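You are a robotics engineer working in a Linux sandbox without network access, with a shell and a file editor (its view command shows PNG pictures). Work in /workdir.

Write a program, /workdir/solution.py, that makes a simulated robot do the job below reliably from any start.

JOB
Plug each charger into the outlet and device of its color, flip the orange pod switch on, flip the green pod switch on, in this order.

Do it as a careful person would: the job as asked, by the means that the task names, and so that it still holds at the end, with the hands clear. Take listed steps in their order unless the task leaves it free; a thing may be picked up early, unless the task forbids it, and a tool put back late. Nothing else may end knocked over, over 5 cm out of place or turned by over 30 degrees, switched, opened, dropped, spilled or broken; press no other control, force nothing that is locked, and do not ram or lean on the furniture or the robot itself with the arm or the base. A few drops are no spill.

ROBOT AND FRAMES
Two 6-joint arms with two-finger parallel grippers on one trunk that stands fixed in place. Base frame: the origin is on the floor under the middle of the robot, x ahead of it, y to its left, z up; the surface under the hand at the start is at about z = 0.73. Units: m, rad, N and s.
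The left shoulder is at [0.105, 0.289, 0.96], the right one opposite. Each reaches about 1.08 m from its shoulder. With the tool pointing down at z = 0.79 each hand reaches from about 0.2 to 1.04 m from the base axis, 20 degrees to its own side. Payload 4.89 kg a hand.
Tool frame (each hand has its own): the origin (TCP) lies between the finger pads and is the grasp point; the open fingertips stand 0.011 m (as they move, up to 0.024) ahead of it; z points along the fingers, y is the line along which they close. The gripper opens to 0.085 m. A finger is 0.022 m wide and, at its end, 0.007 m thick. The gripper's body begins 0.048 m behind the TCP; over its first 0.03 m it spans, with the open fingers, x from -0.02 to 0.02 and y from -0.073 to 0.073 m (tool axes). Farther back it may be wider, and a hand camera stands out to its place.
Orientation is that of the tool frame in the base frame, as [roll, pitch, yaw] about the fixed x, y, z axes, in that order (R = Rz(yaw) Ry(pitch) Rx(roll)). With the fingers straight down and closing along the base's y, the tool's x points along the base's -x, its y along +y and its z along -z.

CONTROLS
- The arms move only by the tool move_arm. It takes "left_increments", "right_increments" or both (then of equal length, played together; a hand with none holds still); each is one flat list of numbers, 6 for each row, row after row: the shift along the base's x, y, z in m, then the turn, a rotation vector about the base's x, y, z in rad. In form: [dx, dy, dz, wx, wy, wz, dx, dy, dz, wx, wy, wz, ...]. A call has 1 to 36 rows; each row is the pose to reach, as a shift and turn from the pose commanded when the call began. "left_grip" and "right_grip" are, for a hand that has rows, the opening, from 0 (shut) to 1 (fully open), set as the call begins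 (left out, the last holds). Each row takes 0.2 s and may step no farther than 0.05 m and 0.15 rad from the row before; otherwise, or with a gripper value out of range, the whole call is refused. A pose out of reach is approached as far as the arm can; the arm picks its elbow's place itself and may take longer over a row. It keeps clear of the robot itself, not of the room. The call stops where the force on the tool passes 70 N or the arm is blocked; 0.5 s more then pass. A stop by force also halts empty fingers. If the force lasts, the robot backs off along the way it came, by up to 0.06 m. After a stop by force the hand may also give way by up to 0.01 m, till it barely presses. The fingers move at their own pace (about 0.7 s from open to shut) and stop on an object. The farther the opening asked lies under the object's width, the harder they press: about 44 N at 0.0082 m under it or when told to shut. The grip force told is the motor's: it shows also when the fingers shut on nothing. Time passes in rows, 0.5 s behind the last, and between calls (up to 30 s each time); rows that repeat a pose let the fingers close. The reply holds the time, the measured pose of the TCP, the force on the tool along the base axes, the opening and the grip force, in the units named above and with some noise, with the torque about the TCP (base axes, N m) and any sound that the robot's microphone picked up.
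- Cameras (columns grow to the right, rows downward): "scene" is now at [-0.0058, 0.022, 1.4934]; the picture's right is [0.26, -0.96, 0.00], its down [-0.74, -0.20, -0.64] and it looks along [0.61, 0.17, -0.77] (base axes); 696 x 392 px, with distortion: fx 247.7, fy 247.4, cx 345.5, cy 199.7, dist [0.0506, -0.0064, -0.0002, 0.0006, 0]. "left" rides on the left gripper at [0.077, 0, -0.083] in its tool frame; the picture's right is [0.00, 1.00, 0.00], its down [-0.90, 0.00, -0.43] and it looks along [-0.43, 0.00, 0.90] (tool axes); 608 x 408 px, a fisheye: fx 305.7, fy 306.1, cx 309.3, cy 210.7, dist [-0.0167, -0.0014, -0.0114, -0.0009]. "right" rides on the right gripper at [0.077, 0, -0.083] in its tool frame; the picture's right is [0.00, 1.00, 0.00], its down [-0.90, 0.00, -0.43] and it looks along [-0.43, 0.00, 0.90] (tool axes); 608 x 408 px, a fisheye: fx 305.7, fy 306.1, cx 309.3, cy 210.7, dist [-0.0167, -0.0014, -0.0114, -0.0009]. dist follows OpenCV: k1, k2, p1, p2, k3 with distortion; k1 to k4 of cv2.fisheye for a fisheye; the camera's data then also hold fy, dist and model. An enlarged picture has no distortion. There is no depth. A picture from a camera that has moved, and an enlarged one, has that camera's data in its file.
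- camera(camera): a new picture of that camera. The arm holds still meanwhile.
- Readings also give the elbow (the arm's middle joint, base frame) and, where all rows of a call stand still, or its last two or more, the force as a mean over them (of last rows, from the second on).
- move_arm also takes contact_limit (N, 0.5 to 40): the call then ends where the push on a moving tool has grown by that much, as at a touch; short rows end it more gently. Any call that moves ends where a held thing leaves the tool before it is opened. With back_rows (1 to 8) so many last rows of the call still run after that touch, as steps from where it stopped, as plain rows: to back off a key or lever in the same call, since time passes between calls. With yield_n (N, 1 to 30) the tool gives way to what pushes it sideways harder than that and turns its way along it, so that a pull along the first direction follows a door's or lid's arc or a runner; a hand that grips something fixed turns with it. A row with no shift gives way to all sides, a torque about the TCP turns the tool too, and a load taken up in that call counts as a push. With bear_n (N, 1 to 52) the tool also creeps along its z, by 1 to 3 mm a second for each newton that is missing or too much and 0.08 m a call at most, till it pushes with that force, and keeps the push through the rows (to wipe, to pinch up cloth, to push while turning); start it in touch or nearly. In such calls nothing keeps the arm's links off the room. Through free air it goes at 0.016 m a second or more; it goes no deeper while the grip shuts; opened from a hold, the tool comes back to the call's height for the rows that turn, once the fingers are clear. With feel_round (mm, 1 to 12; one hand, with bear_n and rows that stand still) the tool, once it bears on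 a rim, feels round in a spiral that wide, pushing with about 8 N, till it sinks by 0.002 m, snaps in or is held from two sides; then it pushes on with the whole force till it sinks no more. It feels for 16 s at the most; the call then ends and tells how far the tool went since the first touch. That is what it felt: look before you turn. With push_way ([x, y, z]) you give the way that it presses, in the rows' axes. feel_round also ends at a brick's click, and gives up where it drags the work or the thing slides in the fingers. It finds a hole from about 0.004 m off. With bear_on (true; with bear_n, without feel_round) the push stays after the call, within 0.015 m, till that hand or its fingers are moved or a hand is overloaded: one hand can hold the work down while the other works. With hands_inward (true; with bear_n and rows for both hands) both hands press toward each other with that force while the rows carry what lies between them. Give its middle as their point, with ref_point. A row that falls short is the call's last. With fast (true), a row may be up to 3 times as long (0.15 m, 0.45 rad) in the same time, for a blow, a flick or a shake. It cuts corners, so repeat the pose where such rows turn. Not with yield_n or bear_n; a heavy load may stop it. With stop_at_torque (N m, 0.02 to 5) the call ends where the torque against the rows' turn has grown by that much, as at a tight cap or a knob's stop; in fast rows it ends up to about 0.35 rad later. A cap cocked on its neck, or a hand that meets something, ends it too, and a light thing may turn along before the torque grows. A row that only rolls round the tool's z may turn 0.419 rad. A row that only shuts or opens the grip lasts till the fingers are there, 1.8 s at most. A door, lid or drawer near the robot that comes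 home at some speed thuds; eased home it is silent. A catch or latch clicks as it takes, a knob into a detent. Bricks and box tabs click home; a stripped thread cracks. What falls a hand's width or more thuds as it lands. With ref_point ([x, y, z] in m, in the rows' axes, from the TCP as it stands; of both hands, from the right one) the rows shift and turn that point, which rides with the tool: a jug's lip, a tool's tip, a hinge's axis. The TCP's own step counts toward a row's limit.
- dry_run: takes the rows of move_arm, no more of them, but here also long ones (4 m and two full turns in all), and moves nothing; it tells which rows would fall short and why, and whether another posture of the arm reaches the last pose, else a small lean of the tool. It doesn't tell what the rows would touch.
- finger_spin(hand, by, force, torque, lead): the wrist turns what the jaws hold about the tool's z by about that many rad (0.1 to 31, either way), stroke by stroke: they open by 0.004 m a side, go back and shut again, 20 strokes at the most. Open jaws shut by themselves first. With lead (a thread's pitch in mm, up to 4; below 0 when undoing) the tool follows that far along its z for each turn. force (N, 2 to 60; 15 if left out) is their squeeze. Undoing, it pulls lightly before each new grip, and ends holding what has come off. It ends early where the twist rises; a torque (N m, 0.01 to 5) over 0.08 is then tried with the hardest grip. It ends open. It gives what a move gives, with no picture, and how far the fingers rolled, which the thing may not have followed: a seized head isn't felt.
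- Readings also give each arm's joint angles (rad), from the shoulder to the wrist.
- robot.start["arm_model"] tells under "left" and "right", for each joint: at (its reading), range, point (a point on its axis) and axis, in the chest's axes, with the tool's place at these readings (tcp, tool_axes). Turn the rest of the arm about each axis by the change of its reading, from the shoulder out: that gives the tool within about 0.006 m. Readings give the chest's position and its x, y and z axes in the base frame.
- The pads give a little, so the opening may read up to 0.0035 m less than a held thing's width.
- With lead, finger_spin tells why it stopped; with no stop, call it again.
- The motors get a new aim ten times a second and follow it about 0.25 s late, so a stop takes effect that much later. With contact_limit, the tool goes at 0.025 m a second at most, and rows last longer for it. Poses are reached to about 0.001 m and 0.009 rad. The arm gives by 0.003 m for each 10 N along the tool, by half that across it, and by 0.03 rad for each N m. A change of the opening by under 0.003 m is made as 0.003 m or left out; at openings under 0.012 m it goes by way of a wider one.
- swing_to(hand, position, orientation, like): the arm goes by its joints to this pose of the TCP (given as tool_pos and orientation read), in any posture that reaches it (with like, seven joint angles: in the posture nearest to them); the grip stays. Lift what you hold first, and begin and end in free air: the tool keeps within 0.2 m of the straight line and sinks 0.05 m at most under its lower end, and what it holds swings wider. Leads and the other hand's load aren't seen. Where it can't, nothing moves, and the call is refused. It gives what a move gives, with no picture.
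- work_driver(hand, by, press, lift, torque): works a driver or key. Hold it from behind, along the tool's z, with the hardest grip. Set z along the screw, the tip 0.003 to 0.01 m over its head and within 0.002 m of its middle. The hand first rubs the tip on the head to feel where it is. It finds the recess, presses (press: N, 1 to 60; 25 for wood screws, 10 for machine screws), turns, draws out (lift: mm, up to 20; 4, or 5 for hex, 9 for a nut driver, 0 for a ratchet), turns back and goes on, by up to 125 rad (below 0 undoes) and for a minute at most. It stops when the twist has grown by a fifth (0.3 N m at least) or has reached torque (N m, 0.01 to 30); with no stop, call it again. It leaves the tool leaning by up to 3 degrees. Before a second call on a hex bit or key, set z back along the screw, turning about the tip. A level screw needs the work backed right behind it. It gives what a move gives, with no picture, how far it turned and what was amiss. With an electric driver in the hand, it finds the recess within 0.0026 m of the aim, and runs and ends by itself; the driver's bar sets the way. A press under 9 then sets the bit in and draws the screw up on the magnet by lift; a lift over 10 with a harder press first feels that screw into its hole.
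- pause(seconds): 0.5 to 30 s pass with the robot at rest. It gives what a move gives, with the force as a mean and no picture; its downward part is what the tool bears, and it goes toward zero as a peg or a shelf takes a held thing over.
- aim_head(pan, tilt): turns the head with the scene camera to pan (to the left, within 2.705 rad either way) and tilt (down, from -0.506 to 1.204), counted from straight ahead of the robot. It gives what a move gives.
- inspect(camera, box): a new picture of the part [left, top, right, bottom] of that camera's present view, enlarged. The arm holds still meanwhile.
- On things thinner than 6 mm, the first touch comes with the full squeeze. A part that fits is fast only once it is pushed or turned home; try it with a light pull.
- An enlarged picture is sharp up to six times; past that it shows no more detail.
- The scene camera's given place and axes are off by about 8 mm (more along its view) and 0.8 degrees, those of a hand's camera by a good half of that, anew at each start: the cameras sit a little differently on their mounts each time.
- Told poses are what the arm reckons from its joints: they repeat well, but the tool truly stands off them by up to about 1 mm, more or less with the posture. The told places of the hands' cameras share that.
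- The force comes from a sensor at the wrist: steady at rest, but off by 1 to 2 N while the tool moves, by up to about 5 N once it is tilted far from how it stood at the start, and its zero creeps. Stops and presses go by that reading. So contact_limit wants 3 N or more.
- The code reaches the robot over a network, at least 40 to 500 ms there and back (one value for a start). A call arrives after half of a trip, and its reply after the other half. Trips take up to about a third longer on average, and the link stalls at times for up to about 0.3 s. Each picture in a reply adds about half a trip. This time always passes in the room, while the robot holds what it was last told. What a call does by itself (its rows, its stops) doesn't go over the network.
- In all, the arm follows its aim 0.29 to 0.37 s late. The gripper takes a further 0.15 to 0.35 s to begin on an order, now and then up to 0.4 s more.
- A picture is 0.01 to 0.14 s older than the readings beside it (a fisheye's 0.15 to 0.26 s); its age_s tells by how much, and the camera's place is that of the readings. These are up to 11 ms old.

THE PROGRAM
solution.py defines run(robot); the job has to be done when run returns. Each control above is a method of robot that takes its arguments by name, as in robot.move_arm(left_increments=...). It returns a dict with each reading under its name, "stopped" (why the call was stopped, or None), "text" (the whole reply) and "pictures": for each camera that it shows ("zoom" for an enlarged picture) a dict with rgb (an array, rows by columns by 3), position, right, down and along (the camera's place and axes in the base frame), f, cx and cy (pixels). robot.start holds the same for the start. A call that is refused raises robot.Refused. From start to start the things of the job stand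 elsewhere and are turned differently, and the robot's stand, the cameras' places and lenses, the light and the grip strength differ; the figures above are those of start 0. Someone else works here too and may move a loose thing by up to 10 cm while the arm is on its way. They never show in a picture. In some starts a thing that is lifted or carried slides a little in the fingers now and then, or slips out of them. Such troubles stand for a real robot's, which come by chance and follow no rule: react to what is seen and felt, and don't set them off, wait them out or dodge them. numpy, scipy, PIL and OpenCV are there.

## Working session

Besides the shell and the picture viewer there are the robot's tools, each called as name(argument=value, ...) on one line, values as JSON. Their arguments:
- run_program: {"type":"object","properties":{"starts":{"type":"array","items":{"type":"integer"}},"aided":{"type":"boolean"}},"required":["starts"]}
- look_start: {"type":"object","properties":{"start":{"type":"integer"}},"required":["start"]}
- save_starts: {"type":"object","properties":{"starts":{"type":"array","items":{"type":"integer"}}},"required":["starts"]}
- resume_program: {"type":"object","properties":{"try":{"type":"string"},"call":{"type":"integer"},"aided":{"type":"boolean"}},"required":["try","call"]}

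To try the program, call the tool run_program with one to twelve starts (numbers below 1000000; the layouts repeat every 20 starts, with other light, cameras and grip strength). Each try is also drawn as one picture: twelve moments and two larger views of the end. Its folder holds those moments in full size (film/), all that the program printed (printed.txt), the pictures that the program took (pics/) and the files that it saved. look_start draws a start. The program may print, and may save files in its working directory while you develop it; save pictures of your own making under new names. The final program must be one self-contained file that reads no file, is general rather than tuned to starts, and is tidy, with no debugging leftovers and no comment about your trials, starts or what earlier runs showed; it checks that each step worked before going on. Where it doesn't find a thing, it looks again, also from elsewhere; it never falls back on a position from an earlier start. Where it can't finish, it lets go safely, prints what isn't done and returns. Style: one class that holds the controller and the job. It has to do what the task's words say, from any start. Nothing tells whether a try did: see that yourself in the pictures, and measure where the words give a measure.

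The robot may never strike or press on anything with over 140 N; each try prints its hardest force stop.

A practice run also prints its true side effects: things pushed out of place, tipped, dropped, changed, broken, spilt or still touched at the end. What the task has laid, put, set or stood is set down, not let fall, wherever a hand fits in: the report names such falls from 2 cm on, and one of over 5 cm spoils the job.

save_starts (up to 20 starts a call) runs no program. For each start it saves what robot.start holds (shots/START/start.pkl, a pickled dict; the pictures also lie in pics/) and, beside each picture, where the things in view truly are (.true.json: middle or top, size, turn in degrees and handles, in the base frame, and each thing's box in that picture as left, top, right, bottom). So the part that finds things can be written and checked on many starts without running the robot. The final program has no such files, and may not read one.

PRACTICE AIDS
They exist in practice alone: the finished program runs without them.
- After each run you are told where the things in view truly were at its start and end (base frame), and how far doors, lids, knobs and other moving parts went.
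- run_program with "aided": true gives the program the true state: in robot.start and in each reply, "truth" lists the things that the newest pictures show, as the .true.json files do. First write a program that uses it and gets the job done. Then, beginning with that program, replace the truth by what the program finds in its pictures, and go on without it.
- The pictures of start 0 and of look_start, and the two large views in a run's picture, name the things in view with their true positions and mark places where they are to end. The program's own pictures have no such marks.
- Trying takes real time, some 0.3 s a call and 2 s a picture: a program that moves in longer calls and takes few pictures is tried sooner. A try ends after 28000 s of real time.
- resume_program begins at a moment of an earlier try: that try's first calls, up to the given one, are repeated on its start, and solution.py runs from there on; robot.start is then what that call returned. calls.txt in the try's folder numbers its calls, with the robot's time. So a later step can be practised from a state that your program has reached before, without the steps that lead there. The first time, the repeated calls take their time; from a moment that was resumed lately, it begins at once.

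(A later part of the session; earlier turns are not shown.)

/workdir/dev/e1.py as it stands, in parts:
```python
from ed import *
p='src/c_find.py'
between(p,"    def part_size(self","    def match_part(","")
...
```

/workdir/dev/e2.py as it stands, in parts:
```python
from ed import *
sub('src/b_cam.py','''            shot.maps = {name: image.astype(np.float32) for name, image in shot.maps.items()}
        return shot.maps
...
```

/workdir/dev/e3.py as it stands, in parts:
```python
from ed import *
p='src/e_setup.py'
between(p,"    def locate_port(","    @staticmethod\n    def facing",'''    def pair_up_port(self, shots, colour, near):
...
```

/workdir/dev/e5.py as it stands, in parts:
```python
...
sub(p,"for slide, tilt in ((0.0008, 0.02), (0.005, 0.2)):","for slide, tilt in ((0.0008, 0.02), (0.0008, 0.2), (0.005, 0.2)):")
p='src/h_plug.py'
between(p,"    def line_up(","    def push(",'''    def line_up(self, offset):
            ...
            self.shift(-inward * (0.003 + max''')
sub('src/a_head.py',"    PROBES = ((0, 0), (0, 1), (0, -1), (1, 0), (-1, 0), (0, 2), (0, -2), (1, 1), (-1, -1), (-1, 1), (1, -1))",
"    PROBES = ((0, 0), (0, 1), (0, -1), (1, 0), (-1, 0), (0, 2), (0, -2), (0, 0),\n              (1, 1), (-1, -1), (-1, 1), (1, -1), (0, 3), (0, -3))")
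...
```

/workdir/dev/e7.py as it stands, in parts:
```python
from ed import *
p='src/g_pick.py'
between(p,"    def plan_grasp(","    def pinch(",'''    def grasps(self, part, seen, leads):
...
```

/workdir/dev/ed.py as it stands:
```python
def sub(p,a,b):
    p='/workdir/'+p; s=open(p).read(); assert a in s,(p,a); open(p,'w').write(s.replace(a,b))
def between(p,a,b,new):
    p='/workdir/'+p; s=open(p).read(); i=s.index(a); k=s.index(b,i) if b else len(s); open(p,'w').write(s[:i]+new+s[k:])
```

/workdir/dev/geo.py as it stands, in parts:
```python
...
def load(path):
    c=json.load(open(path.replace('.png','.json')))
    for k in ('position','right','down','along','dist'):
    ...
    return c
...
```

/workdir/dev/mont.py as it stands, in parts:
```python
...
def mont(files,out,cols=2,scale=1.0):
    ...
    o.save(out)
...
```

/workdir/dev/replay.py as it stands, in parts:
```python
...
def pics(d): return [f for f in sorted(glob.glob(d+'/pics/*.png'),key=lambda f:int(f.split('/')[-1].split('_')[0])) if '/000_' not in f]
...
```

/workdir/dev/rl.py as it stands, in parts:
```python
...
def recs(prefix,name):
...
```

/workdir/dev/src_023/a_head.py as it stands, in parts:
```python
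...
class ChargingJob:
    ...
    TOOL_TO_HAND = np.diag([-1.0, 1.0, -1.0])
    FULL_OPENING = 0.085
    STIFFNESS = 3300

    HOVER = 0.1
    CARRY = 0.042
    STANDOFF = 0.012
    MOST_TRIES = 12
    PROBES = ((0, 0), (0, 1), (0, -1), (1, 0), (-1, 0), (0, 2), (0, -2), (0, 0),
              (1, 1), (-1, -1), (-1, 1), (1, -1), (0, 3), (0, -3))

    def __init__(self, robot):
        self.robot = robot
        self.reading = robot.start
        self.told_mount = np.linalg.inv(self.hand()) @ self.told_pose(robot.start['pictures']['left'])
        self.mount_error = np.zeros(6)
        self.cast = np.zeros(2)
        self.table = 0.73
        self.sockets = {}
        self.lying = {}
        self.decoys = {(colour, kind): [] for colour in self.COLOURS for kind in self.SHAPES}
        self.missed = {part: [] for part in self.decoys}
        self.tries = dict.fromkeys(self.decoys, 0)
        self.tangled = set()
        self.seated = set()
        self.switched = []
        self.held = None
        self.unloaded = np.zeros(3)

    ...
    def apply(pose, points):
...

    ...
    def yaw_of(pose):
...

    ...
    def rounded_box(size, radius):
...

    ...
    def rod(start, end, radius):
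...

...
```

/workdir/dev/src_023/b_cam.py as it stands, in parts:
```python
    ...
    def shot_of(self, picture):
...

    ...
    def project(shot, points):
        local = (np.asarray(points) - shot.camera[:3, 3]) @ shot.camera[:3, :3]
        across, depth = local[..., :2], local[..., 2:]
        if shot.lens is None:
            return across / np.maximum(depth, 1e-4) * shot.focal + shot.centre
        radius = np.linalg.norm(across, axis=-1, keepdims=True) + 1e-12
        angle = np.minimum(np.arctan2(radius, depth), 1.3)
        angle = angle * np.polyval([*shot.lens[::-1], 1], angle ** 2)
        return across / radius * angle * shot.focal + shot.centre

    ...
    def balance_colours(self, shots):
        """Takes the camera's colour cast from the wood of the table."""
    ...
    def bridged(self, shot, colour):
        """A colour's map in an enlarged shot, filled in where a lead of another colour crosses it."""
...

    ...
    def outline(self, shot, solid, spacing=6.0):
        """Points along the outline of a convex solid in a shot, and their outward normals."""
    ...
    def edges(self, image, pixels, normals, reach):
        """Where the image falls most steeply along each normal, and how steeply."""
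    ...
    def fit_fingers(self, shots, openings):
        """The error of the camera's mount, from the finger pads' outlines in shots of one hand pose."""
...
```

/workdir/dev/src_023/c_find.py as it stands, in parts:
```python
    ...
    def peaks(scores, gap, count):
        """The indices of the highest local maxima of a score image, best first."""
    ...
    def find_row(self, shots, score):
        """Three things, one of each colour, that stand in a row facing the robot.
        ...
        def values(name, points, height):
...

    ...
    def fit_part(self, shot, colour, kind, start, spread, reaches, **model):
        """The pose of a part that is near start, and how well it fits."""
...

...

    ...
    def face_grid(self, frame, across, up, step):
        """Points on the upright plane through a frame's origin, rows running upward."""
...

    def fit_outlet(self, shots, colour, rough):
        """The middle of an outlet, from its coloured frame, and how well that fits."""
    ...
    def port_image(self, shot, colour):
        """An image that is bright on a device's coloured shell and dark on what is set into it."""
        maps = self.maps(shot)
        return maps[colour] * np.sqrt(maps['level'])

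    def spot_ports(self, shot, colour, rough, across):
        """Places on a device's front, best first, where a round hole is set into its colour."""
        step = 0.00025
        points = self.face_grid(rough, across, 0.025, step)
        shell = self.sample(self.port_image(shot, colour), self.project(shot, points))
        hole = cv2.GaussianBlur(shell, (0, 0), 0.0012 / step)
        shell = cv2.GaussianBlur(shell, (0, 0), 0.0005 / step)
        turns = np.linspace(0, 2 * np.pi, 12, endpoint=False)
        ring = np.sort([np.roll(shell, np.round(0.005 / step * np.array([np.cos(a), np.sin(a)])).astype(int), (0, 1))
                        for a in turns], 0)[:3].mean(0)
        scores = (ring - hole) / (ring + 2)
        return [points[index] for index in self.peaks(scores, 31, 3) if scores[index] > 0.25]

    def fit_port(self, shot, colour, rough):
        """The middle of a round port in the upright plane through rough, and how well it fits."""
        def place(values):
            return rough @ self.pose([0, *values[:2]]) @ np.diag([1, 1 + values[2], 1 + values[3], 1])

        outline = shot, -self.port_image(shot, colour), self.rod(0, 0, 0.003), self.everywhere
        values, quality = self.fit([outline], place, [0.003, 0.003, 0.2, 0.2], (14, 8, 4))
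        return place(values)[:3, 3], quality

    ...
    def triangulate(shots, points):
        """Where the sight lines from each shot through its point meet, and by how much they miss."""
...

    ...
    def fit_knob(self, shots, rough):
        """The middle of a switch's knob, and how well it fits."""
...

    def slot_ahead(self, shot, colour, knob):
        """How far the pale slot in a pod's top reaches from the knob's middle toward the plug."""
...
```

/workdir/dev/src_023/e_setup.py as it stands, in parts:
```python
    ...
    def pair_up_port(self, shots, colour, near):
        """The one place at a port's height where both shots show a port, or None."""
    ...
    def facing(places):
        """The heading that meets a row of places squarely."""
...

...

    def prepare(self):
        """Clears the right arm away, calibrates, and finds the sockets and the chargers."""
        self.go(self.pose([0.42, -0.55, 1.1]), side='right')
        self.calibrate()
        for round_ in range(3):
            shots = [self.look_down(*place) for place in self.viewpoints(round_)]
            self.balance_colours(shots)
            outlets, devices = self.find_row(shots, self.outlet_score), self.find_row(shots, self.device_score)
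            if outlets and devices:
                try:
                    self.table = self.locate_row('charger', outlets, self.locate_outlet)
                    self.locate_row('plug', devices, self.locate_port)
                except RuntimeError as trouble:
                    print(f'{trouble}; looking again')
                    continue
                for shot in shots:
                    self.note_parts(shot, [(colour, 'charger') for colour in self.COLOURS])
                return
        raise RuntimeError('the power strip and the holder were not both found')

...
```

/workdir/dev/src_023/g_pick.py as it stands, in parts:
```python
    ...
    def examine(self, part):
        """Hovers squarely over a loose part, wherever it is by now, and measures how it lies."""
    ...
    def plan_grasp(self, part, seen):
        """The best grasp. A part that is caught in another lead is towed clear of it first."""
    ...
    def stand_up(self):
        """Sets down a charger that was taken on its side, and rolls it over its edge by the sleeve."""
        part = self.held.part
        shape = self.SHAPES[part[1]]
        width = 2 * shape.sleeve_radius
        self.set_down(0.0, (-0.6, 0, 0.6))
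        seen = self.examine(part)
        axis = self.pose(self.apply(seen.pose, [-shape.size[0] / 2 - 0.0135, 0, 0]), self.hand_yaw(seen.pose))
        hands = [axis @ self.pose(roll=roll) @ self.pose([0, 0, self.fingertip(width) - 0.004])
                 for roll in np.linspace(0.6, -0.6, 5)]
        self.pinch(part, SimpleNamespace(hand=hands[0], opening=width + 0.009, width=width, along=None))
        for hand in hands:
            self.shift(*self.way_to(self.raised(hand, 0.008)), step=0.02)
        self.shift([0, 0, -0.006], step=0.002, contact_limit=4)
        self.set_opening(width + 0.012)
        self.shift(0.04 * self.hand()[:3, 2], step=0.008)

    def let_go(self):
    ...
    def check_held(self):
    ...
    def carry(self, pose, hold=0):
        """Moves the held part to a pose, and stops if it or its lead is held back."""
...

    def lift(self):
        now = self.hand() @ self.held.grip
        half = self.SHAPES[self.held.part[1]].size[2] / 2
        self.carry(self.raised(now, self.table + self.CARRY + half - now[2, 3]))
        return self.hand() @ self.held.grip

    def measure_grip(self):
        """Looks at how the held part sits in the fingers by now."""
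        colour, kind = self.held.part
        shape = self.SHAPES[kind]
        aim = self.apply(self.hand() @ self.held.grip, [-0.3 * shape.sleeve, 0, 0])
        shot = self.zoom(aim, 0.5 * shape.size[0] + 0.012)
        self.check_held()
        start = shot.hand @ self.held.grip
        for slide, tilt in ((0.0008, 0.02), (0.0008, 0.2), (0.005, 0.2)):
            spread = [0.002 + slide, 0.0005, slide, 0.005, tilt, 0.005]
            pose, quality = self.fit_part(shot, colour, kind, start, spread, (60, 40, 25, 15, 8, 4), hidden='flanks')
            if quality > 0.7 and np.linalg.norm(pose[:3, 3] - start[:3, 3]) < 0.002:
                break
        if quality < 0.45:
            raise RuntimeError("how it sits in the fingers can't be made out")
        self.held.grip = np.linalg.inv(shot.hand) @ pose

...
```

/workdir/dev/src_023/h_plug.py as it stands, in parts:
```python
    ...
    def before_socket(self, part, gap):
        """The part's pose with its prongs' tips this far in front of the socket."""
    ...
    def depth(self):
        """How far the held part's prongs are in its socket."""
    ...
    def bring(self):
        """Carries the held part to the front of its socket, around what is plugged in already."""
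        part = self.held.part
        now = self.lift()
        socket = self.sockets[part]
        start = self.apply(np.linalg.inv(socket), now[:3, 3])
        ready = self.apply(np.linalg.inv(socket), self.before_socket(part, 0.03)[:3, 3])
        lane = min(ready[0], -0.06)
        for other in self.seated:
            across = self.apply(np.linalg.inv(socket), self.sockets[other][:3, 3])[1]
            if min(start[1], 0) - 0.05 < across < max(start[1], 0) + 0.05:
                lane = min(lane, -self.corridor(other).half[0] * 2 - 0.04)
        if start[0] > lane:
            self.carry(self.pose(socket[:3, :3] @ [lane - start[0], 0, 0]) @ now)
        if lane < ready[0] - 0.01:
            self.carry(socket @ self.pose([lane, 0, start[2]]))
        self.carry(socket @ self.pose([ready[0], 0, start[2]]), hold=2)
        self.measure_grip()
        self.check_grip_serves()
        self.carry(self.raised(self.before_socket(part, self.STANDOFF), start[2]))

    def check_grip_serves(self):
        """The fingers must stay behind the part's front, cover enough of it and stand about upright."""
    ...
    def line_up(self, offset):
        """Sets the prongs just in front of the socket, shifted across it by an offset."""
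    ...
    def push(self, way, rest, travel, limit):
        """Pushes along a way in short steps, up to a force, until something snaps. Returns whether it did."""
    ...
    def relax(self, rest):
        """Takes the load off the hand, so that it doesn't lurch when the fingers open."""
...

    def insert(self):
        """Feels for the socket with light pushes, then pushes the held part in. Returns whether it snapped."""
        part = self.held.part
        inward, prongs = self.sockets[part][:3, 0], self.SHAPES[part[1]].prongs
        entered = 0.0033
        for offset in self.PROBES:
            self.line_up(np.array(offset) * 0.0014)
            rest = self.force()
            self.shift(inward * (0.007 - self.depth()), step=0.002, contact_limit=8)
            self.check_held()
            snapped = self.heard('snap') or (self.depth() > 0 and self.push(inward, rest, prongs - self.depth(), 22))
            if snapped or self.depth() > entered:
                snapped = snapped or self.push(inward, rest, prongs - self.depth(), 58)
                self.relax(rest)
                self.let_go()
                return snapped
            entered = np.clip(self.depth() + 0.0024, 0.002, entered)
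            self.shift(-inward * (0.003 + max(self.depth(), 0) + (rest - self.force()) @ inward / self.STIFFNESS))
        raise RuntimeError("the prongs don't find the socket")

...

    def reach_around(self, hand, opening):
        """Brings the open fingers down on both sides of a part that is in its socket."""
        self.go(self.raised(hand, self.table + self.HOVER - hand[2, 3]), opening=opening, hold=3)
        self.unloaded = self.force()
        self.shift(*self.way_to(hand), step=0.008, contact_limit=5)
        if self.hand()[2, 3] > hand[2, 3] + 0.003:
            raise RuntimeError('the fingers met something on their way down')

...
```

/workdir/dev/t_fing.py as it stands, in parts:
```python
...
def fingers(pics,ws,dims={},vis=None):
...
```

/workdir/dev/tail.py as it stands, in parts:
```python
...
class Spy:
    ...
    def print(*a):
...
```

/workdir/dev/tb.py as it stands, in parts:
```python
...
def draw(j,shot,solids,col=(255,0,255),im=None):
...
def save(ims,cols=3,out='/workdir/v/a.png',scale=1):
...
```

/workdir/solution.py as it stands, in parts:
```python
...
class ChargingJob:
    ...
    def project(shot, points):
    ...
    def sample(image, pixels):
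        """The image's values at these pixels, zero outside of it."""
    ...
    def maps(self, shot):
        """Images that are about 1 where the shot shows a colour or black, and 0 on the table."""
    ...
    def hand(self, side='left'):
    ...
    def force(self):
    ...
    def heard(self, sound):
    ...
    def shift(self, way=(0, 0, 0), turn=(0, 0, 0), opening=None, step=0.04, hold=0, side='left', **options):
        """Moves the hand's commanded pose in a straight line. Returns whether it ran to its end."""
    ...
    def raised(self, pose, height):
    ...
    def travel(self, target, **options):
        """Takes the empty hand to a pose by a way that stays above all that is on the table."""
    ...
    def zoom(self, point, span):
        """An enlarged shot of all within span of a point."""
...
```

```bash
cd /workdir/dev; grep -n "def spot_ports\|def bring\|def insert\|def gap_at_socket\|PROBES\|def lift\|def locate_row\|def plug_in\|self.tangled = " ../src/*.py; python3 - <<'E'
from ed import sub,between
between('src/c_find.py','    def spot_ports','    def fit_port','''    def spot_ports(self, shot, colour, rough, across):
        """Places on a device's front, best first, where a dark round hole is set into its colour."""
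        step = 0.00025
        points = self.face_grid(rough, across, 0.025, step)
        turns = np.linspace(0, 2 * np.pi, 12, endpoint=False)
        circle = np.round(0.005 / step * np.c_[np.cos(turns), np.sin(turns)]).astype(int)

        def middle_and_ring(image, width):
            face = self.sample(image, self.project(shot, points))
            smooth = cv2.GaussianBlur(face, (0, 0), 0.0005 / step)
            return (cv2.GaussianBlur(face, (0, 0), width / step),
                    np.sort([np.roll(smooth, shift, (0, 1)) for shift in circle], 0))

        hole, shell = middle_and_ring(self.port_image(shot, colour), 0.0012)
        scores = (shell[:3].mean(0) - hole) / (shell[:3].mean(0) + 2)
        level, levels = middle_and_ring(self.maps(shot)['level'], 0.0006)
        dark = level < 0.7 * np.median(levels, 0)
        return [points[index] for index in self.peaks(scores, 31, 6) if scores[index] > 0.25 and dark[index]][:3]

''')
sub('src/a_head.py','''    PROBES = ((0, 0), (0, 1), (0, -1), (1, 0), (-1, 0), (0, 2), (0, -2), (0, 0),
              (1, 1), (-1, -1), (-1, 1), (1, -1), (0, 3), (0, -3))
''','''    PROBES = (((0, 0), (0, 1)),
              ((0, 0), (0, 1), (0, -1), (1, 0), (-1, 0), (0, 2), (0, -2)),
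              ((0, 0), (1, 1), (-1, -1), (-1, 1), (1, -1), (0, 3), (0, -3)))
''')
sub('src/a_head.py','''        self.tangled = set()
''','''        self.tangled = set()
        self.doubted = set()
''')
sub('src/e_setup.py','''    def prepare(self):''','''    def locate_again(self, part):
        """Measures anew where a part's socket lies in the face of its row."""
        self.doubted.discard(part)
        socket = self.sockets[part]
        seen = (self.locate_outlet if part[1] == 'charger' else self.locate_port)(part[0], socket)
        inward = socket[:3, 0]
        socket[:3, 3] = seen.place + seen.sight * ((socket[:3, 3] - seen.place) @ inward) / (seen.sight @ inward)

    def prepare(self):''')
between('src/g_pick.py','    def lift(self):','    def measure_grip','''    def at_carrying_height(self, pose):
        half = self.SHAPES[self.held.part[1]].size[2] / 2
        return self.raised(pose, self.table + self.CARRY + half - pose[2, 3])

    def lift(self):
        self.carry(self.at_carrying_height(self.hand() @ self.held.grip))
        return self.hand() @ self.held.grip

''')
sub('src/h_plug.py','''        """Carries the held part to the front of its socket, around what is plugged in already."""''','''        """Carries the held part toward its socket, around what is plugged in already."""''')
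sub('src/h_plug.py','''        self.carry(socket @ self.pose([ready[0], 0, start[2]]), hold=2)
        self.measure_grip()
        self.check_grip_serves()
        self.carry(self.raised(self.before_socket(part, self.STANDOFF), start[2]))
''','''
    def approach(self):
        """Takes the held part close to its socket, with a look on the way at how it sits in the fingers."""
        part = self.held.part
        self.carry(self.at_carrying_height(self.before_socket(part, 0.03)), hold=2)
        self.measure_grip()
        self.check_grip_serves()
        self.carry(self.at_carrying_height(self.before_socket(part, self.STANDOFF)))
''')
between('src/h_plug.py','    def insert(self):','    def reach_around','''    def try_socket(self, offset):
        """Pushes lightly with the prongs at an offset. Returns the unloaded force and whether the part snapped."""
        part = self.held.part
        inward, prongs = self.sockets[part][:3, 0], self.SHAPES[part[1]].prongs
        self.line_up(np.array(offset) * 0.0014)
        rest = self.force()
        self.shift(inward * (0.007 - self.depth()), step=0.002, contact_limit=8)
        self.check_held()
        return rest, self.heard('snap') or (self.depth() > 0 and self.push(inward, rest, prongs - self.depth(), 22))

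    def insert(self):
        """Feels for the socket, pushes the held part in and lets go of it. Returns whether it snapped.

        Each round of probes begins with a new look at the grip, and ends early if the part jams.
        """
        part = self.held.part
        inward, prongs = self.sockets[part][:3, 0], self.SHAPES[part[1]].prongs
        for offsets in self.PROBES:
            self.approach()
            mouth = 0.0033
            for offset in offsets:
                rest, snapped = self.try_socket(offset)
                entered = self.depth() > mouth
                snapped = snapped or (entered and self.push(inward, rest, prongs - self.depth(), 58))
                if snapped or self.depth() > 0.55 * prongs:
                    self.relax(rest)
                    self.let_go()
                    return snapped
                mouth = np.clip(self.depth() + 0.0024, 0.002, mouth)
                give = (rest - self.force()) @ inward / self.STIFFNESS
                self.shift(-inward * (0.003 + max(self.depth(), 0) + give))
                if entered:
                    break
        self.doubted.add(part)
        raise RuntimeError("the prongs don't find the socket")

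    def gap_at_socket(self, part):
        """How far the part stands out of its socket, or None if it isn't in it. Far out, it may droop."""
        home = self.home(part)
        prongs = self.SHAPES[part[1]].prongs
        for back, rise, loose in ((0.01, 0.01, 1), (-0.06, 0.015, 2), (0.03, 0.03, 3)):
            self.travel(self.pose([*self.apply(home, [-back, 0, 0])[:2], self.table + self.HOVER + rise],
                                  self.yaw_of(home)), opening=0.05)
            shot = self.zoom(home[:3, 3], 0.05)
            upright = [0.004, *(loose * np.array([0.001, 0.0003, 0.03, 0.01, 0.01]))]
            drooping = np.add(upright, [0, 0, 0.003, 0, 0.15, 0])
            guesses = [(out, upright, -0.002) for out in (0, prongs / 3, 2 * prongs / 3)]
            for out, spread, least in guesses + [(prongs / 2, drooping, 0.004)]:
                pose, quality = self.fit_part(shot, *part, home @ self.pose([-out, 0, 0]), spread,
                                              (30, 15, 8, 4), hidden='front')
                gap, _, sag = -self.apply(np.linalg.inv(home), pose[:3, 3])
                if quality > 0.75 - 0.05 * loose and least < gap < prongs and sag < 0.007:
                    return gap
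        return None

''')
sub('src/h_plug.py','''        seen = self.examine(part)
        grasp = self.plan_grasp(part, seen)
        if not grasp.firm''','''        if part in self.doubted:
            self.locate_again(part)
        seen = self.examine(part)
        grasp = self.plan_grasp(part, seen)
        if not grasp.firm''')
E
python3 t_port2.py; cd ..; dev/build.sh final; awk 'length>118' solution.py
```

```text
../src/a_head.py:45:    PROBES = ((0, 0), (0, 1), (0, -1), (1, 0), (-1, 0), (0, 2), (0, -2), (0, 0),
../src/a_head.py:60:        self.tangled = set()
../src/c_find.py:182:    def spot_ports(self, shot, colour, rough, across):
../src/e_setup.py:70:    def locate_row(self, kind, rough, locate):
../src/g_pick.py:196:    def lift(self):
../src/h_plug.py:12:    def bring(self):
../src/h_plug.py:79:    def insert(self):
../src/h_plug.py:84:        for offset in self.PROBES:
../src/h_plug.py:99:    def gap_at_socket(self, part):
../src/h_plug.py:158:    def plug_in(self, part):
wide orange 69 first true 69 any 69 true ratio [0.2  0.27 0.31 0.32] false 0 
wide green 69 first true 68 any 68 true ratio [0.24 0.43 0.51 0.56] false 0 
wide blue 69 first true 69 any 69 true ratio [0.23 0.33 0.41 0.46] false 2 [0.94 0.94 0.97 1.  ]
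close orange 138 first true 138 any 138 true ratio [0.22 0.27 0.29 0.31] false 139 [0.25 0.36 0.87 1.09]
close green 138 first true 137 any 138 true ratio [0.29 0.44 0.51 0.55] false 139 [0.15 0.35 0.86 1.52]
close blue 138 first true 136 any 136 true ratio [0.22 0.35 0.45 0.51] false 0 
('016_start93', 'green', True) []
('022_start187', 'green', False) [(np.False_, 0.87, 49), (np.True_, 0.36, 94)]
('023_start190', 'blue', False) []
('023_start190', 'blue', False) []
1457 solution.py
```

```bash
cd /workdir/dev; python3 - <<'E'
from ed import sub
sub('src/c_find.py','''        dark = level < 0.7 * np.median(levels, 0)
''','''        rim = circle.max()
        dark = np.pad((level < 0.7 * np.median(levels, 0))[rim:-rim, rim:-rim], rim)
''')
E
python3 t_port2.py; cat > /tmp/q5.py <<'E'
import sys; sys.path.insert(0,'/workdir/dev')
from rl import *
M=[];Q=[]
for pre in ('018','019','020','021','022','023'):
  prev=None
  for d,j,a,o in recs(pre,'spot_ports'):
    if a[3]>0.02: prev=None; continue
    if prev is None: prev=a; continue
    shots=[prev[0],a[0]]; prev=None
    f=j.pair_up_port(shots,a[1],a[2]); yaw=j.yaw_of(a[2])
    if f is None: print(d,a[1],'NONE'); continue
    fits=[j.fit_port(s,a[1],f) for s in shots]
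    m,miss=j.triangulate(shots,[x[0] for x in fits]); M.append(miss*1e3); Q.append(min(x[1] for x in fits))
print(np.percentile(M,[50,90,99,100]),np.percentile(Q,[0,1,10,50]))
E
python3 /tmp/q5.py; for s in 188 189; do ls ../runs/022_start$s/pics | grep png | sort -n | sed -n 18,32p | tr '\n' ' '; echo; done; python3 - <<'E'
from mont import mont
from replay import pics
mont(pics('../runs/022_start188')[20:24]+pics('../runs/016_start93')[17:21]+pics('../runs/023_start198')[-14:-6],'../v/a.png',4,0.5)
E
```

```text
wide orange 69 first true 69 any 69 true ratio [0.2  0.27 0.31 0.32] false 0 
wide green 69 first true 68 any 68 true ratio [0.24 0.43 0.51 0.56] false 0 
wide blue 69 first true 69 any 69 true ratio [0.23 0.33 0.41 0.46] false 0 
close orange 138 first true 138 any 138 true ratio [0.22 0.27 0.29 0.31] false 0 
close green 138 first true 138 any 138 true ratio [0.29 0.44 0.51 0.55] false 0 
close blue 138 first true 136 any 136 true ratio [0.22 0.35 0.45 0.51] false 0 
('016_start93', 'green', True) []
('023_start190', 'blue', False) []
('023_start190', 'blue', False) []
023_start190 blue NONE
[0.0583563  0.16121614 0.22589812 0.39282178] [0.72413793 0.75529032 0.89655172 1.        ]
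039_zoom.png 041_zoom.png 043_zoom.png 046_zoom.png 048_zoom.png 050_zoom.png 053_zoom.png 055_zoom.png 057_zoom.png 059_zoom.png 062_zoom.png 064_zoom.png 067_zoom.png 080_zoom.png 093_zoom.png 
040_zoom.png 043_zoom.png 045_zoom.png 048_zoom.png 050_zoom.png 052_zoom.png 055_zoom.png 057_zoom.png 059_zoom.png 062_zoom.png 075_zoom.png 081_zoom.png 085_zoom.png 109_zoom.png 112_zoom.png 
```

View /workdir/v/a.png

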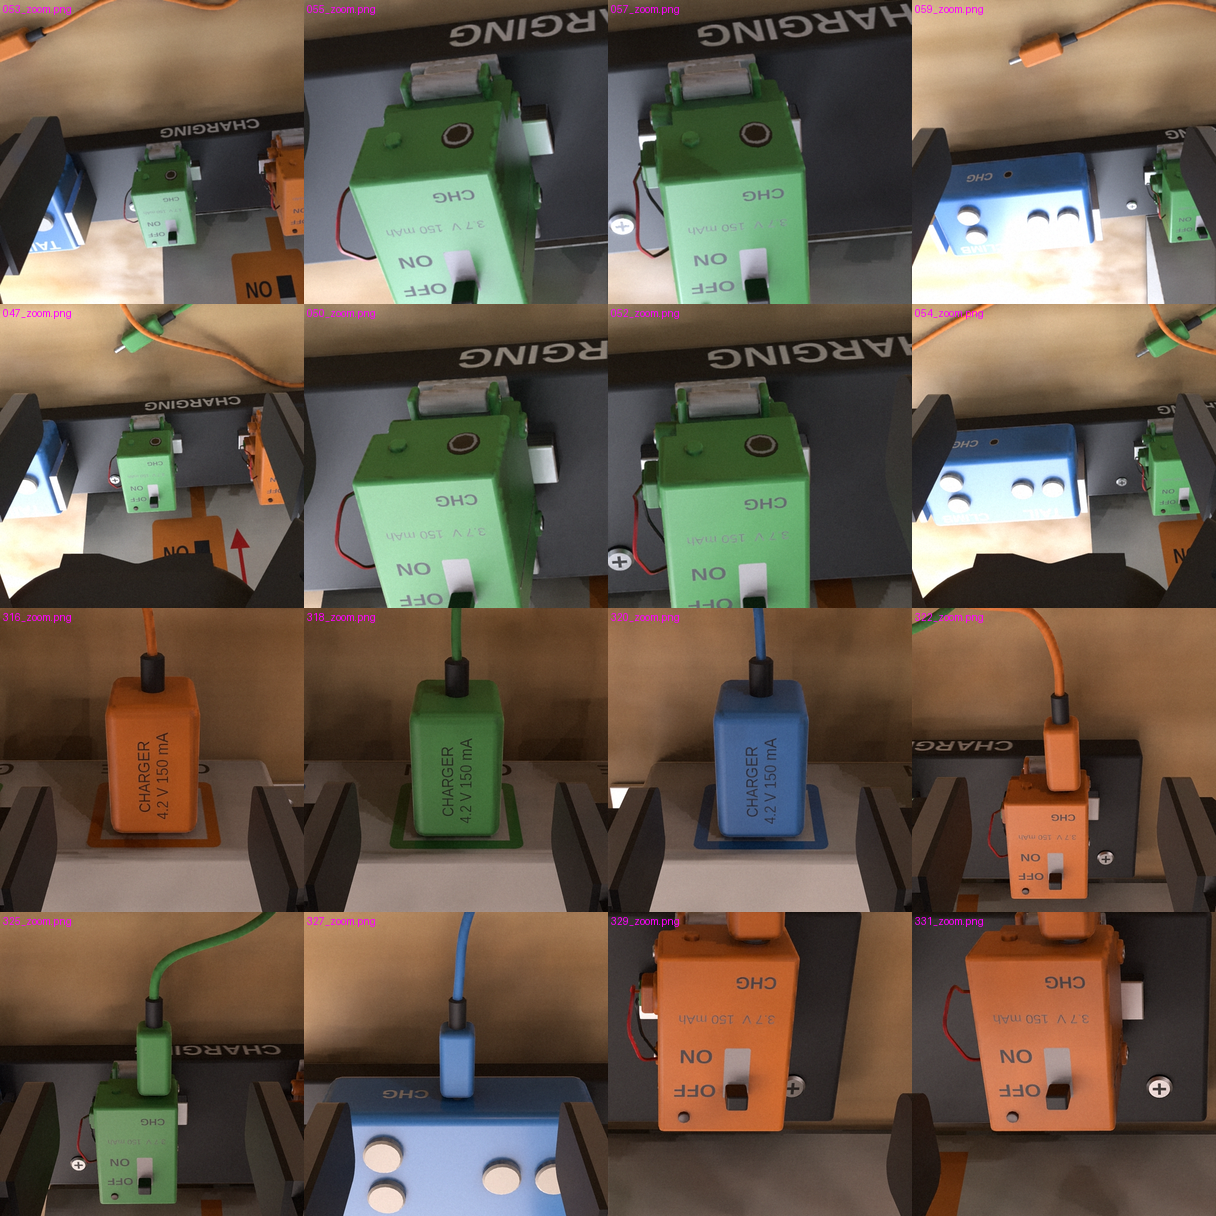

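```bash
cd /workdir/dev; cat > /tmp/q6.py <<'E'
import sys; sys.path.insert(0,'/workdir/dev')
from rl import *
import replay as R
E=[]
for pre in ('014','015','016','018','019','020','021','022','023'):
  for d,j,a,o in recs(pre,'spot_ports'):
    if a[3]>0.02:
        x=a[2][0,3]; E.append((round(((x-0.72+0.025)%0.05-0.025)*1e3),round(np.degrees(j.yaw_of(a[2]))),d,a[1],round(x,3)))
E.sort(); print(E[:6],E[-6:])
d='/workdir/runs/022_start188'; F=R.pics(d); start=pickle.load(open('/workdir/shots/188/start.pkl','rb'))
j=CJ(NS(start=start)); S=lambda n:j.shot_of(load(F[n]))
j.mount_error,q=j.fit_fingers([S(0),S(1)],[0.0852,0.0281]); shots=[S(n) for n in range(2,8)]; j.balance_colours(shots)
row=j.find_row(shots,j.device_score); print(row,j.facing(row.values()))
ims=[S(n).rgb.astype(np.uint8) for n in range(14,26)]; save(ims,6,scale=0.4)
E
python3 /tmp/q6.py
```

```text
[(-13, -5, '020_start148', 'blue', np.float64(0.807)), (-10, -6, '018_start104', 'blue', np.float64(0.81)), (-10, -6, '022_start184', 'blue', np.float64(0.81)), (-10, -5, '015_start88', 'blue', np.float64(0.81)), (-8, -5, '016_start95', 'blue', np.float64(0.762)), (-8, -5, '018_start95', 'blue', np.float64(0.762))] [(9, -3, '021_start169', 'orange', np.float64(0.729)), (9, -3, '023_start198', 'green', np.float64(0.729)), (10, -5, '023_start196', 'orange', np.float64(0.78)), (10, -4, '016_start92', 'green', np.float64(0.78)), (10, -4, '020_start155', 'green', np.float64(0.78)), (12, -3, '015_start90', 'green', np.float64(0.732))]
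{'orange': array([0.828, 0.233, 0.73 ]), 'green': array([0.828, 0.149, 0.73 ]), 'blue': array([0.81 , 0.077, 0.73 ])} -0.111737367653801
```

View /workdir/v/a.png

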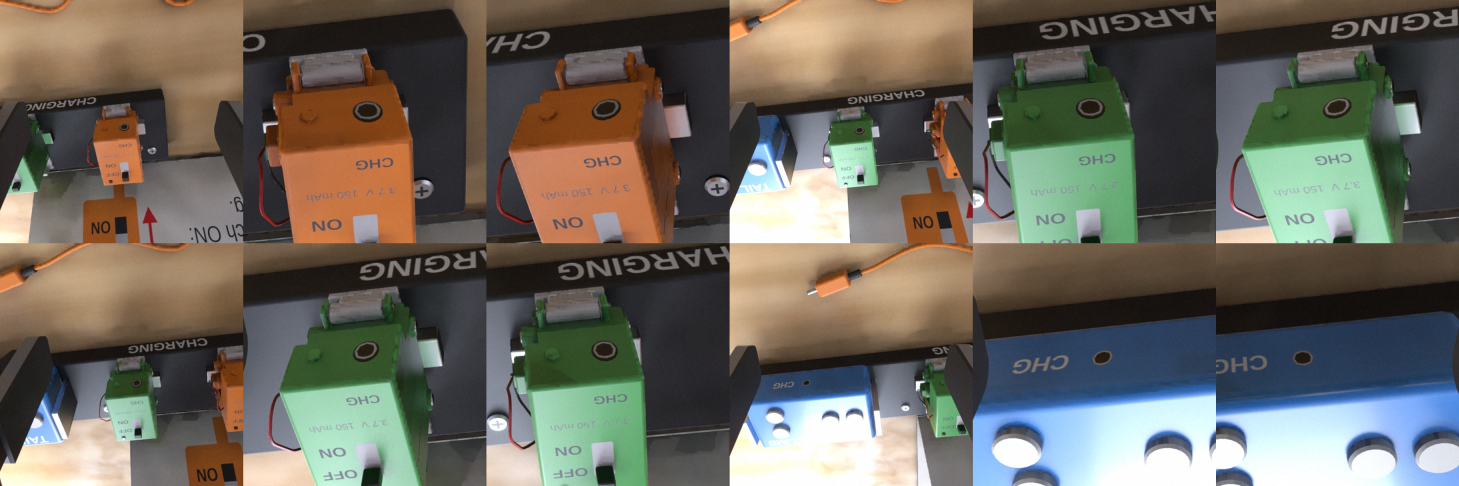

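```bash
cd /workdir/dev; cat > /tmp/q7.py <<'E'
import sys; sys.path.insert(0,'/workdir/dev')
from rl import *
import replay as R
d='/workdir/runs/022_start188'; F=R.pics(d); start=pickle.load(open('/workdir/shots/188/start.pkl','rb'))
j=CJ(NS(start=start)); S=lambda n:j.shot_of(load(F[n]))
j.mount_error,q=j.fit_fingers([S(0),S(1)],[0.0852,0.0281]); shots=[S(n) for n in range(2,8)]; j.balance_colours(shots)
rough=j.pose([0.828,0.149,0.772],-0.1117); ims=[]
for w,cs in ((17,(18,19)),(20,(21,22))):
    C=j.spot_ports(S(w),'green',rough,0.07); print('wide',np.round(C,4))
    near=j.pose(C[0],-0.1117); P=[]
    for n in cs:
        s=S(n); c=j.spot_ports(s,'green',near,0.015); f=[j.fit_port(s,'green',j.pose(p,-0.1117)) for p in c]; print(n,f); P.append(f[0][0])
        im=j.port_image(s,'green'); im=np.repeat((im/im.max()*255).astype(np.uint8)[...,None],3,2); ims.append(draw(j,s,[j.apply(j.pose(f[0][0],-0.1117),j.rod(0,0,0.003))],im=im))
    print(j.triangulate([S(n) for n in cs],P))
for d,j,a,o in recs('016_start93','spot_ports'):
    if a[1]=='green' and a[3]>0.02:
        print(a[0].n,np.round(a[2][:3,3],3),o,j.spot_ports(*a)); im=j.port_image(a[0],'green'); ims.append(np.repeat((im/im.max()*255).astype(np.uint8)[...,None],3,2)); ims.append(a[0].rgb.astype(np.uint8))
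save(ims,4,scale=0.6)
E
python3 /tmp/q7.py
```

```text
wide [[0.8288 0.1562 0.7678]]
18 [(array([0.82901228, 0.15802476, 0.76644662]), 0.7419354838709677)]
19 [(array([0.8284906 , 0.15337385, 0.76647371]), 0.7666666666666667)]
(array([0.81988988, 0.15681438, 0.7763455 ]), np.float64(6.203500849533365e-05))
wide [[0.8288 0.1557 0.7682]]
21 [(array([0.82852602, 0.15368962, 0.76729147]), 0.8620689655172413)]
22 [(array([0.82900046, 0.15791942, 0.76740465]), 0.7241379310344828)]
(array([0.81982477, 0.15692809, 0.77607983]), np.float64(1.4194815101564652e-06))
17 [0.726 0.107 0.772] [array([0.72590185, 0.10575386, 0.7695    ])] []
```

View /workdir/v/a.png

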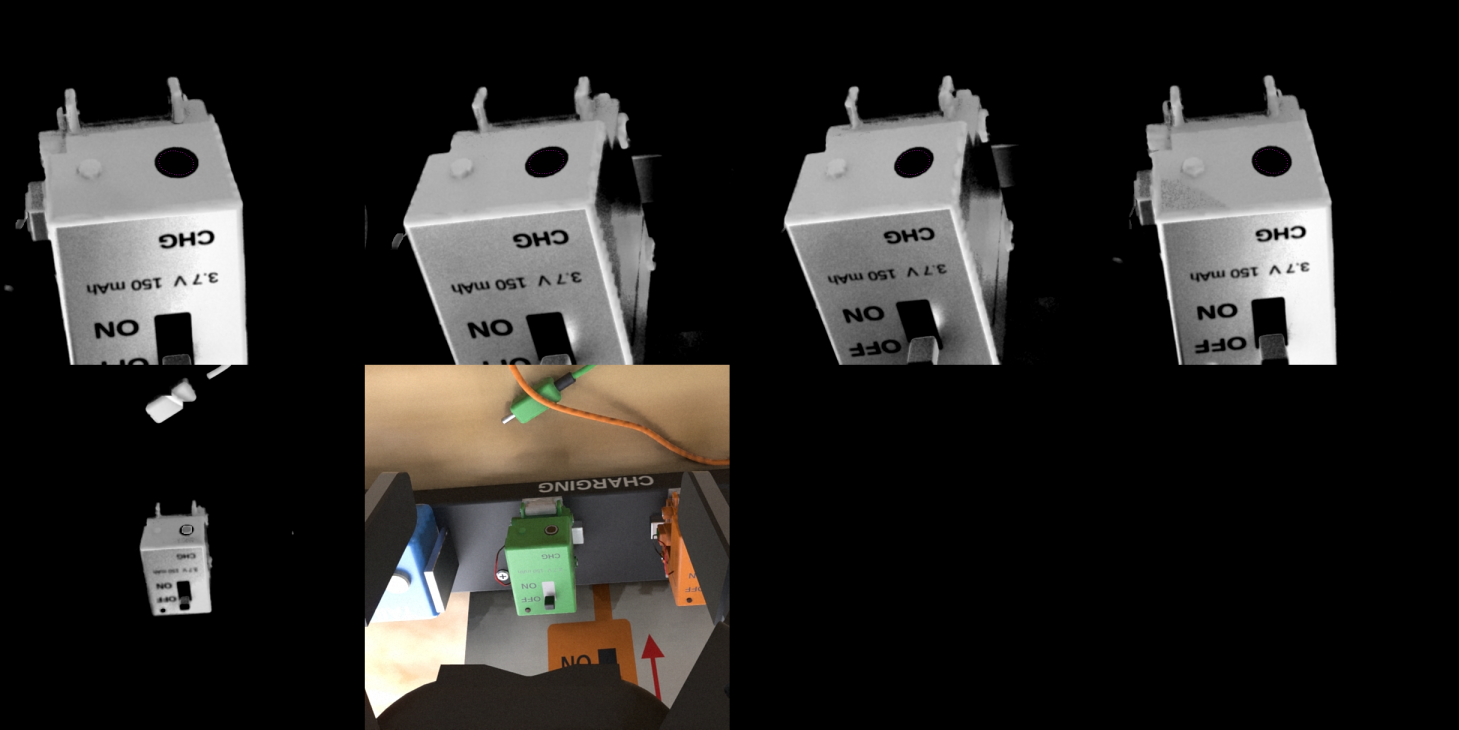

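```bash
cd /workdir/dev; grep -n "def maps\|def bridged\|def port_image\|def fit_port" ../src/*.py; python3 - <<'E'
from ed import sub,between
sub('src/b_cam.py','''            if shot.lens is None:
                shot.maps.update({colour: self.bridged(shot, colour) for colour in self.COLOURS})
''','''            shot.maps.update({f'unbridged {colour}': shot.maps[colour] for colour in self.COLOURS})
            if shot.lens is None:
                shot.maps.update({colour: self.bridged(shot, colour) for colour in self.COLOURS})
''')
sub('src/c_find.py',"return maps[colour] * np.sqrt(maps['level'])","return maps[f'unbridged {colour}'] * np.sqrt(maps['level'])")
sub('src/c_find.py',"points = self.face_grid(rough, across, 0.025, step)","points = self.face_grid(rough, across, 0.03, step)")
sub('src/c_find.py','''            return rough @ self.pose([0, *values[:2]]) @ np.diag([1, 1 + values[2], 1 + values[3], 1])
''','''            oval = np.eye(4)
            oval[1:3, 1:] += [[values[2], values[4], values[0]], [values[4], values[3], values[1]]]
            return rough @ oval
''')
sub('src/c_find.py',"[0.003, 0.003, 0.2, 0.2], (14, 8, 4))","[0.003, 0.003, 0.2, 0.2, 0.1], (14, 8, 4))")
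E
python3 t_port2.py; python3 /tmp/q5.py; python3 /tmp/q7.py; python3 t_po.py | head -20
```

```text
../src/b_cam.py:62:    def maps(self, shot):
../src/b_cam.py:93:    def bridged(self, shot, colour):
../src/c_find.py:177:    def port_image(self, shot, colour):
../src/c_find.py:202:    def fit_port(self, shot, colour, rough):
wide orange 69 first true 69 any 69 true ratio [0.2  0.27 0.31 0.32] false 0 
wide green 69 first true 69 any 69 true ratio [0.24 0.43 0.52 0.56] false 0 
wide blue 69 first true 69 any 69 true ratio [0.23 0.33 0.41 0.46] false 0 
close orange 138 first true 138 any 138 true ratio [0.22 0.27 0.29 0.31] false 0 
close green 138 first true 138 any 138 true ratio [0.29 0.44 0.51 0.55] false 0 
close blue 138 first true 136 any 136 true ratio [0.22 0.35 0.45 0.51] false 0 
('023_start190', 'blue', False) []
('023_start190', 'blue', False) []
023_start190 blue NONE
[0.05824673 0.16427653 0.23172166 0.39400444] [1. 1. 1. 1.]
wide [[0.8288 0.1562 0.7678]]
18 [(array([0.82902306, 0.15812086, 0.76635414]), 1.0)]
19 [(array([0.82849438, 0.15340758, 0.76643925]), 1.0)]
(array([0.81978724, 0.15688451, 0.77640841]), np.float64(8.061836243469595e-05))
wide [[0.8288 0.1557 0.7683]]
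21 [(array([0.82852893, 0.15371557, 0.76726078]), 1.0)]
22 [(array([0.82900367, 0.15794803, 0.76738379]), 1.0)]
(array([0.81982226, 0.15695472, 0.77606113]), np.float64(1.835269968962589e-06))
17 [0.726 0.107 0.772] [array([0.72590185, 0.10575386, 0.7695    ])] [array([0.72590185, 0.10575386, 0.7695    ])]
63 o 19.7 -13.7 777.0 q1.0/1.0 m0.0 | g 19.6 6.5 777.1 q1.0/1.0 m0.0 | b 19.0 -9.9 763.9 q1.0/1.0 m0.2
84 o 19.8 -13.9 776.4 q1.0/1.0 m0.1 | g 20.7 6.0 775.4 q1.0/1.0 m0.0 | b 20.5 -10.4 762.0 q1.0/1.0 m0.2
85 o 19.1 -13.6 776.8 q1.0/1.0 m0.0 | g 19.4 6.5 776.9 q1.0/1.0 m0.0 | b 19.6 -9.9 763.0 q1.0/1.0 m0.1
87 o 19.7 -14.2 775.6 q1.0/1.0 m0.1 | g 18.9 5.8 776.3 q1.0/1.0 m0.1 | b 18.6 -10.5 763.0 q1.0/1.0 m0.0
88 o 19.8 -13.3 777.4 q1.0/1.0 m0.0 | g 20.3 6.7 776.6 q1.0/1.0 m0.0 | b 21.1 -10.0 762.4 q1.0/1.0 m0.1
89 o 20.7 -13.8 776.5 q1.0/1.0 m0.2 | g 20.5 6.3 776.8 q1.0/1.0 m0.2 | b 20.3 -10.2 763.6 q1.0/1.0 m0.2
90 o 21.3 -12.7 776.8 q1.0/1.0 m0.1 | g 21.5 7.1 777.0 q1.0/1.0 m0.2 | b 21.4 -9.3 763.7 q1.0/1.0 m0.0
91 o 20.4 -13.1 776.6 q1.0/1.0 m0.0 | g 20.1 7.1 777.5 q1.0/1.0 m0.1 | b 19.5 -9.3 764.4 q1.0/1.0 m0.1
92 o 20.3 -12.9 776.8 q1.0/1.0 m0.1 | g 19.3 7.2 778.5 q1.0/1.0 m0.1 | b 20.1 -9.2 763.7 q1.0/1.0 m0.0
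92 o 18.8 -12.7 778.7 q1.0/1.0 m0.1 | g 19.9 7.3 777.5 q1.0/1.0 m0.0 | b 19.5 -9.1 764.6 q1.0/1.0 m0.0
93 o 19.7 -13.2 776.5 q1.0/1.0 m0.1 | g 20.1 6.5 775.8 q1.0/1.0 m0.0 | b 19.3 -9.9 763.3 q1.0/1.0 m0.1
94 o 20.2 -13.9 777.1 q1.0/1.0 m0.1 | g 20.0 6.3 777.4 q1.0/1.0 m0.0 | b 19.3 -10.2 764.4 q1.0/1.0 m0.1
95 o 19.8 -13.6 776.7 q1.0/1.0 m0.0 | g 20.4 6.3 776.2 q1.0/1.0 m0.3 | b 19.0 -10.1 764.6 q1.0/1.0 m0.3
96 o 19.9 -13.9 776.9 q1.0/1.0 m0.2 | g 20.0 6.2 776.8 q1.0/1.0 m0.0 | b 19.6 -10.2 763.2 q1.0/1.0 m0.0
97 o 20.4 -13.6 775.9 q1.0/1.0 m0.2 | g 20.0 6.1 776.4 q1.0/1.0 m0.0 | b 20.1 -10.2 762.4 q1.0/1.0 m0.0
98 o 19.8 -13.7 776.6 q1.0/1.0 m0.0 | g 19.9 6.2 776.7 q1.0/1.0 m0.1 | b 19.3 -10.3 763.7 q1.0/1.0 m0.0
99 o 20.8 -13.1 776.8 q1.0/1.0 m0.0 | g 20.4 6.7 777.2 q1.0/1.0 m0.0 | b 20.0 -9.7 764.1 q1.0/1.0 m0.1
```

```bash
cd /workdir/dev; cat > t_audit.py <<'E'
from rl import *
import sys
P=sys.argv[1:] or ('014','015','016','018','019','020','021','024')
def show(name,V,k=6):
    V.sort(key=lambda v:v[0]); print(name,len(V),'median %.2f'%V[len(V)//2][0],' '.join('%.2f:%s'%v for v in V[:k]),flush=True)
V=[]
for p in P:
    for d,j,a,o in recs(p,'fit_outlet'): V.append((j.fit_outlet(*a)[1],d[1:3]+'_'+d[9:]+a[1][0]))
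show('outlet >0.55',V)
V=[];W=[]
for p in P:
    for d,j,a,o in recs(p,'fit_knob'): V.append((j.fit_knob(*a)[1],d[1:3]+'_'+d[9:]))
    for d,j,a,o in recs(p,'slot_ahead'): W.append(j.slot_ahead(*a)*1e3)
show('knob >0.5',V); W=np.array(W); print('slot on',np.percentile(W[W<6.8],[0,50,100]),'off',np.percentile(W[W>=6.8],[0,50,100]))
V=[]
for p in P:
    for d,j,a,o in recs(p,'find_row'):
        for name in ('outlet_score','device_score'):
            r=j.find_row(a[0],getattr(j,name)) if o is not None and (o['orange'][1]>0.45)==(name[0]=='o') else 0
            if r==0: continue
            V.append((-99 if r is None else -1e3*max(abs(r[c][0]-o[c][0]) for c in r),d[1:3]+'_'+d[9:]+name[0]))
show('row change mm',V)
E
timeout 570 python3 t_audit.py
```

```text
outlet >0.55 156 median 0.79 0.60:20_148g 0.63:18_106b 0.63:14_63b 0.63:21_171b 0.63:14_63o 0.64:20_155o
knob >0.5 202 median 0.74 0.47:15_88 0.60:19_135 0.61:15_88 0.61:15_91 0.61:16_94 0.61:21_167
slot on [5.   5.25 6.5 ] off [ 8.25 11.   12.  ]
row change mm 104 median -0.00 -0.00:14_63o -0.00:14_63d -0.00:15_84o -0.00:15_84d -0.00:15_85o -0.00:15_85d
```

```bash
cd /workdir/dev; cat > /tmp/q8.py <<'E'
import sys; sys.path.insert(0,'/workdir/dev')
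from rl import *
R={}; ims=[]
for p in ('018','020'):
  for d,j,a,o in recs(p,'fit_outlet'):
    pose,q=j.fit_outlet(*a); shots,colour,_=a
    plate=lambda size,r: j.rounded_box([2*r,*size],r)*[0,1,1]
    for s in shots:
        tint=j.maps(s)['chroma']@np.float32(j.HUES[colour])
        for name,img,solid in (('out',tint,plate(j.OUTLET_FRAME,0.004)),('in',-tint,plate(j.OUTLET_FRAME-0.008,0.001))):
            P,N=j.outline(s,j.apply(pose,solid)); px=j.project(s,P); off,st=j.edges(img,px,N,6); L=j.apply(np.linalg.inv(pose),P)
            h=np.abs(solid).max(0)
            for k,m in (('top',(L[:,2]>h[2]-1e-4)),('bot',(L[:,2]<-h[2]+1e-4)),('L',L[:,1]>h[1]-1e-4),('R',L[:,1]<-h[1]+1e-4),('corner',(abs(L[:,1])<h[1]-1e-4)&(abs(L[:,2])<h[2]-1e-4))):
                if m.any(): R.setdefault((name,k),[]).append(np.median(off[m]))
    if q<0.645: ims+= [draw(j,s,[j.apply(pose,plate(j.OUTLET_FRAME,0.004)),j.apply(pose,plate(j.OUTLET_FRAME-0.008,0.001))]) for s in shots]
for k,v in R.items(): print(k,np.round(np.percentile(v,[5,50,95]),2))
print(shots[0].focal)
save(ims[:4],2)
E
python3 /tmp/q8.py
```

```text
('out', 'top') [-0.06  0.36  2.9 ]
('out', 'bot') [0.43 1.93 3.16]
('out', 'L') [-0.84 -0.21  0.52]
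('out', 'R') [-0.89 -0.25  0.64]
('out', 'corner') [1.34 2.14 2.81]
('in', 'top') [-0.35  0.14  2.56]
('in', 'bot') [0.01 1.48 2.74]
('in', 'L') [-2.39 -1.81 -1.02]
('in', 'R') [-2.34 -1.84 -0.9 ]
('in', 'corner') [-1.75 -0.11  1.16]
[982.6 982.6]
```

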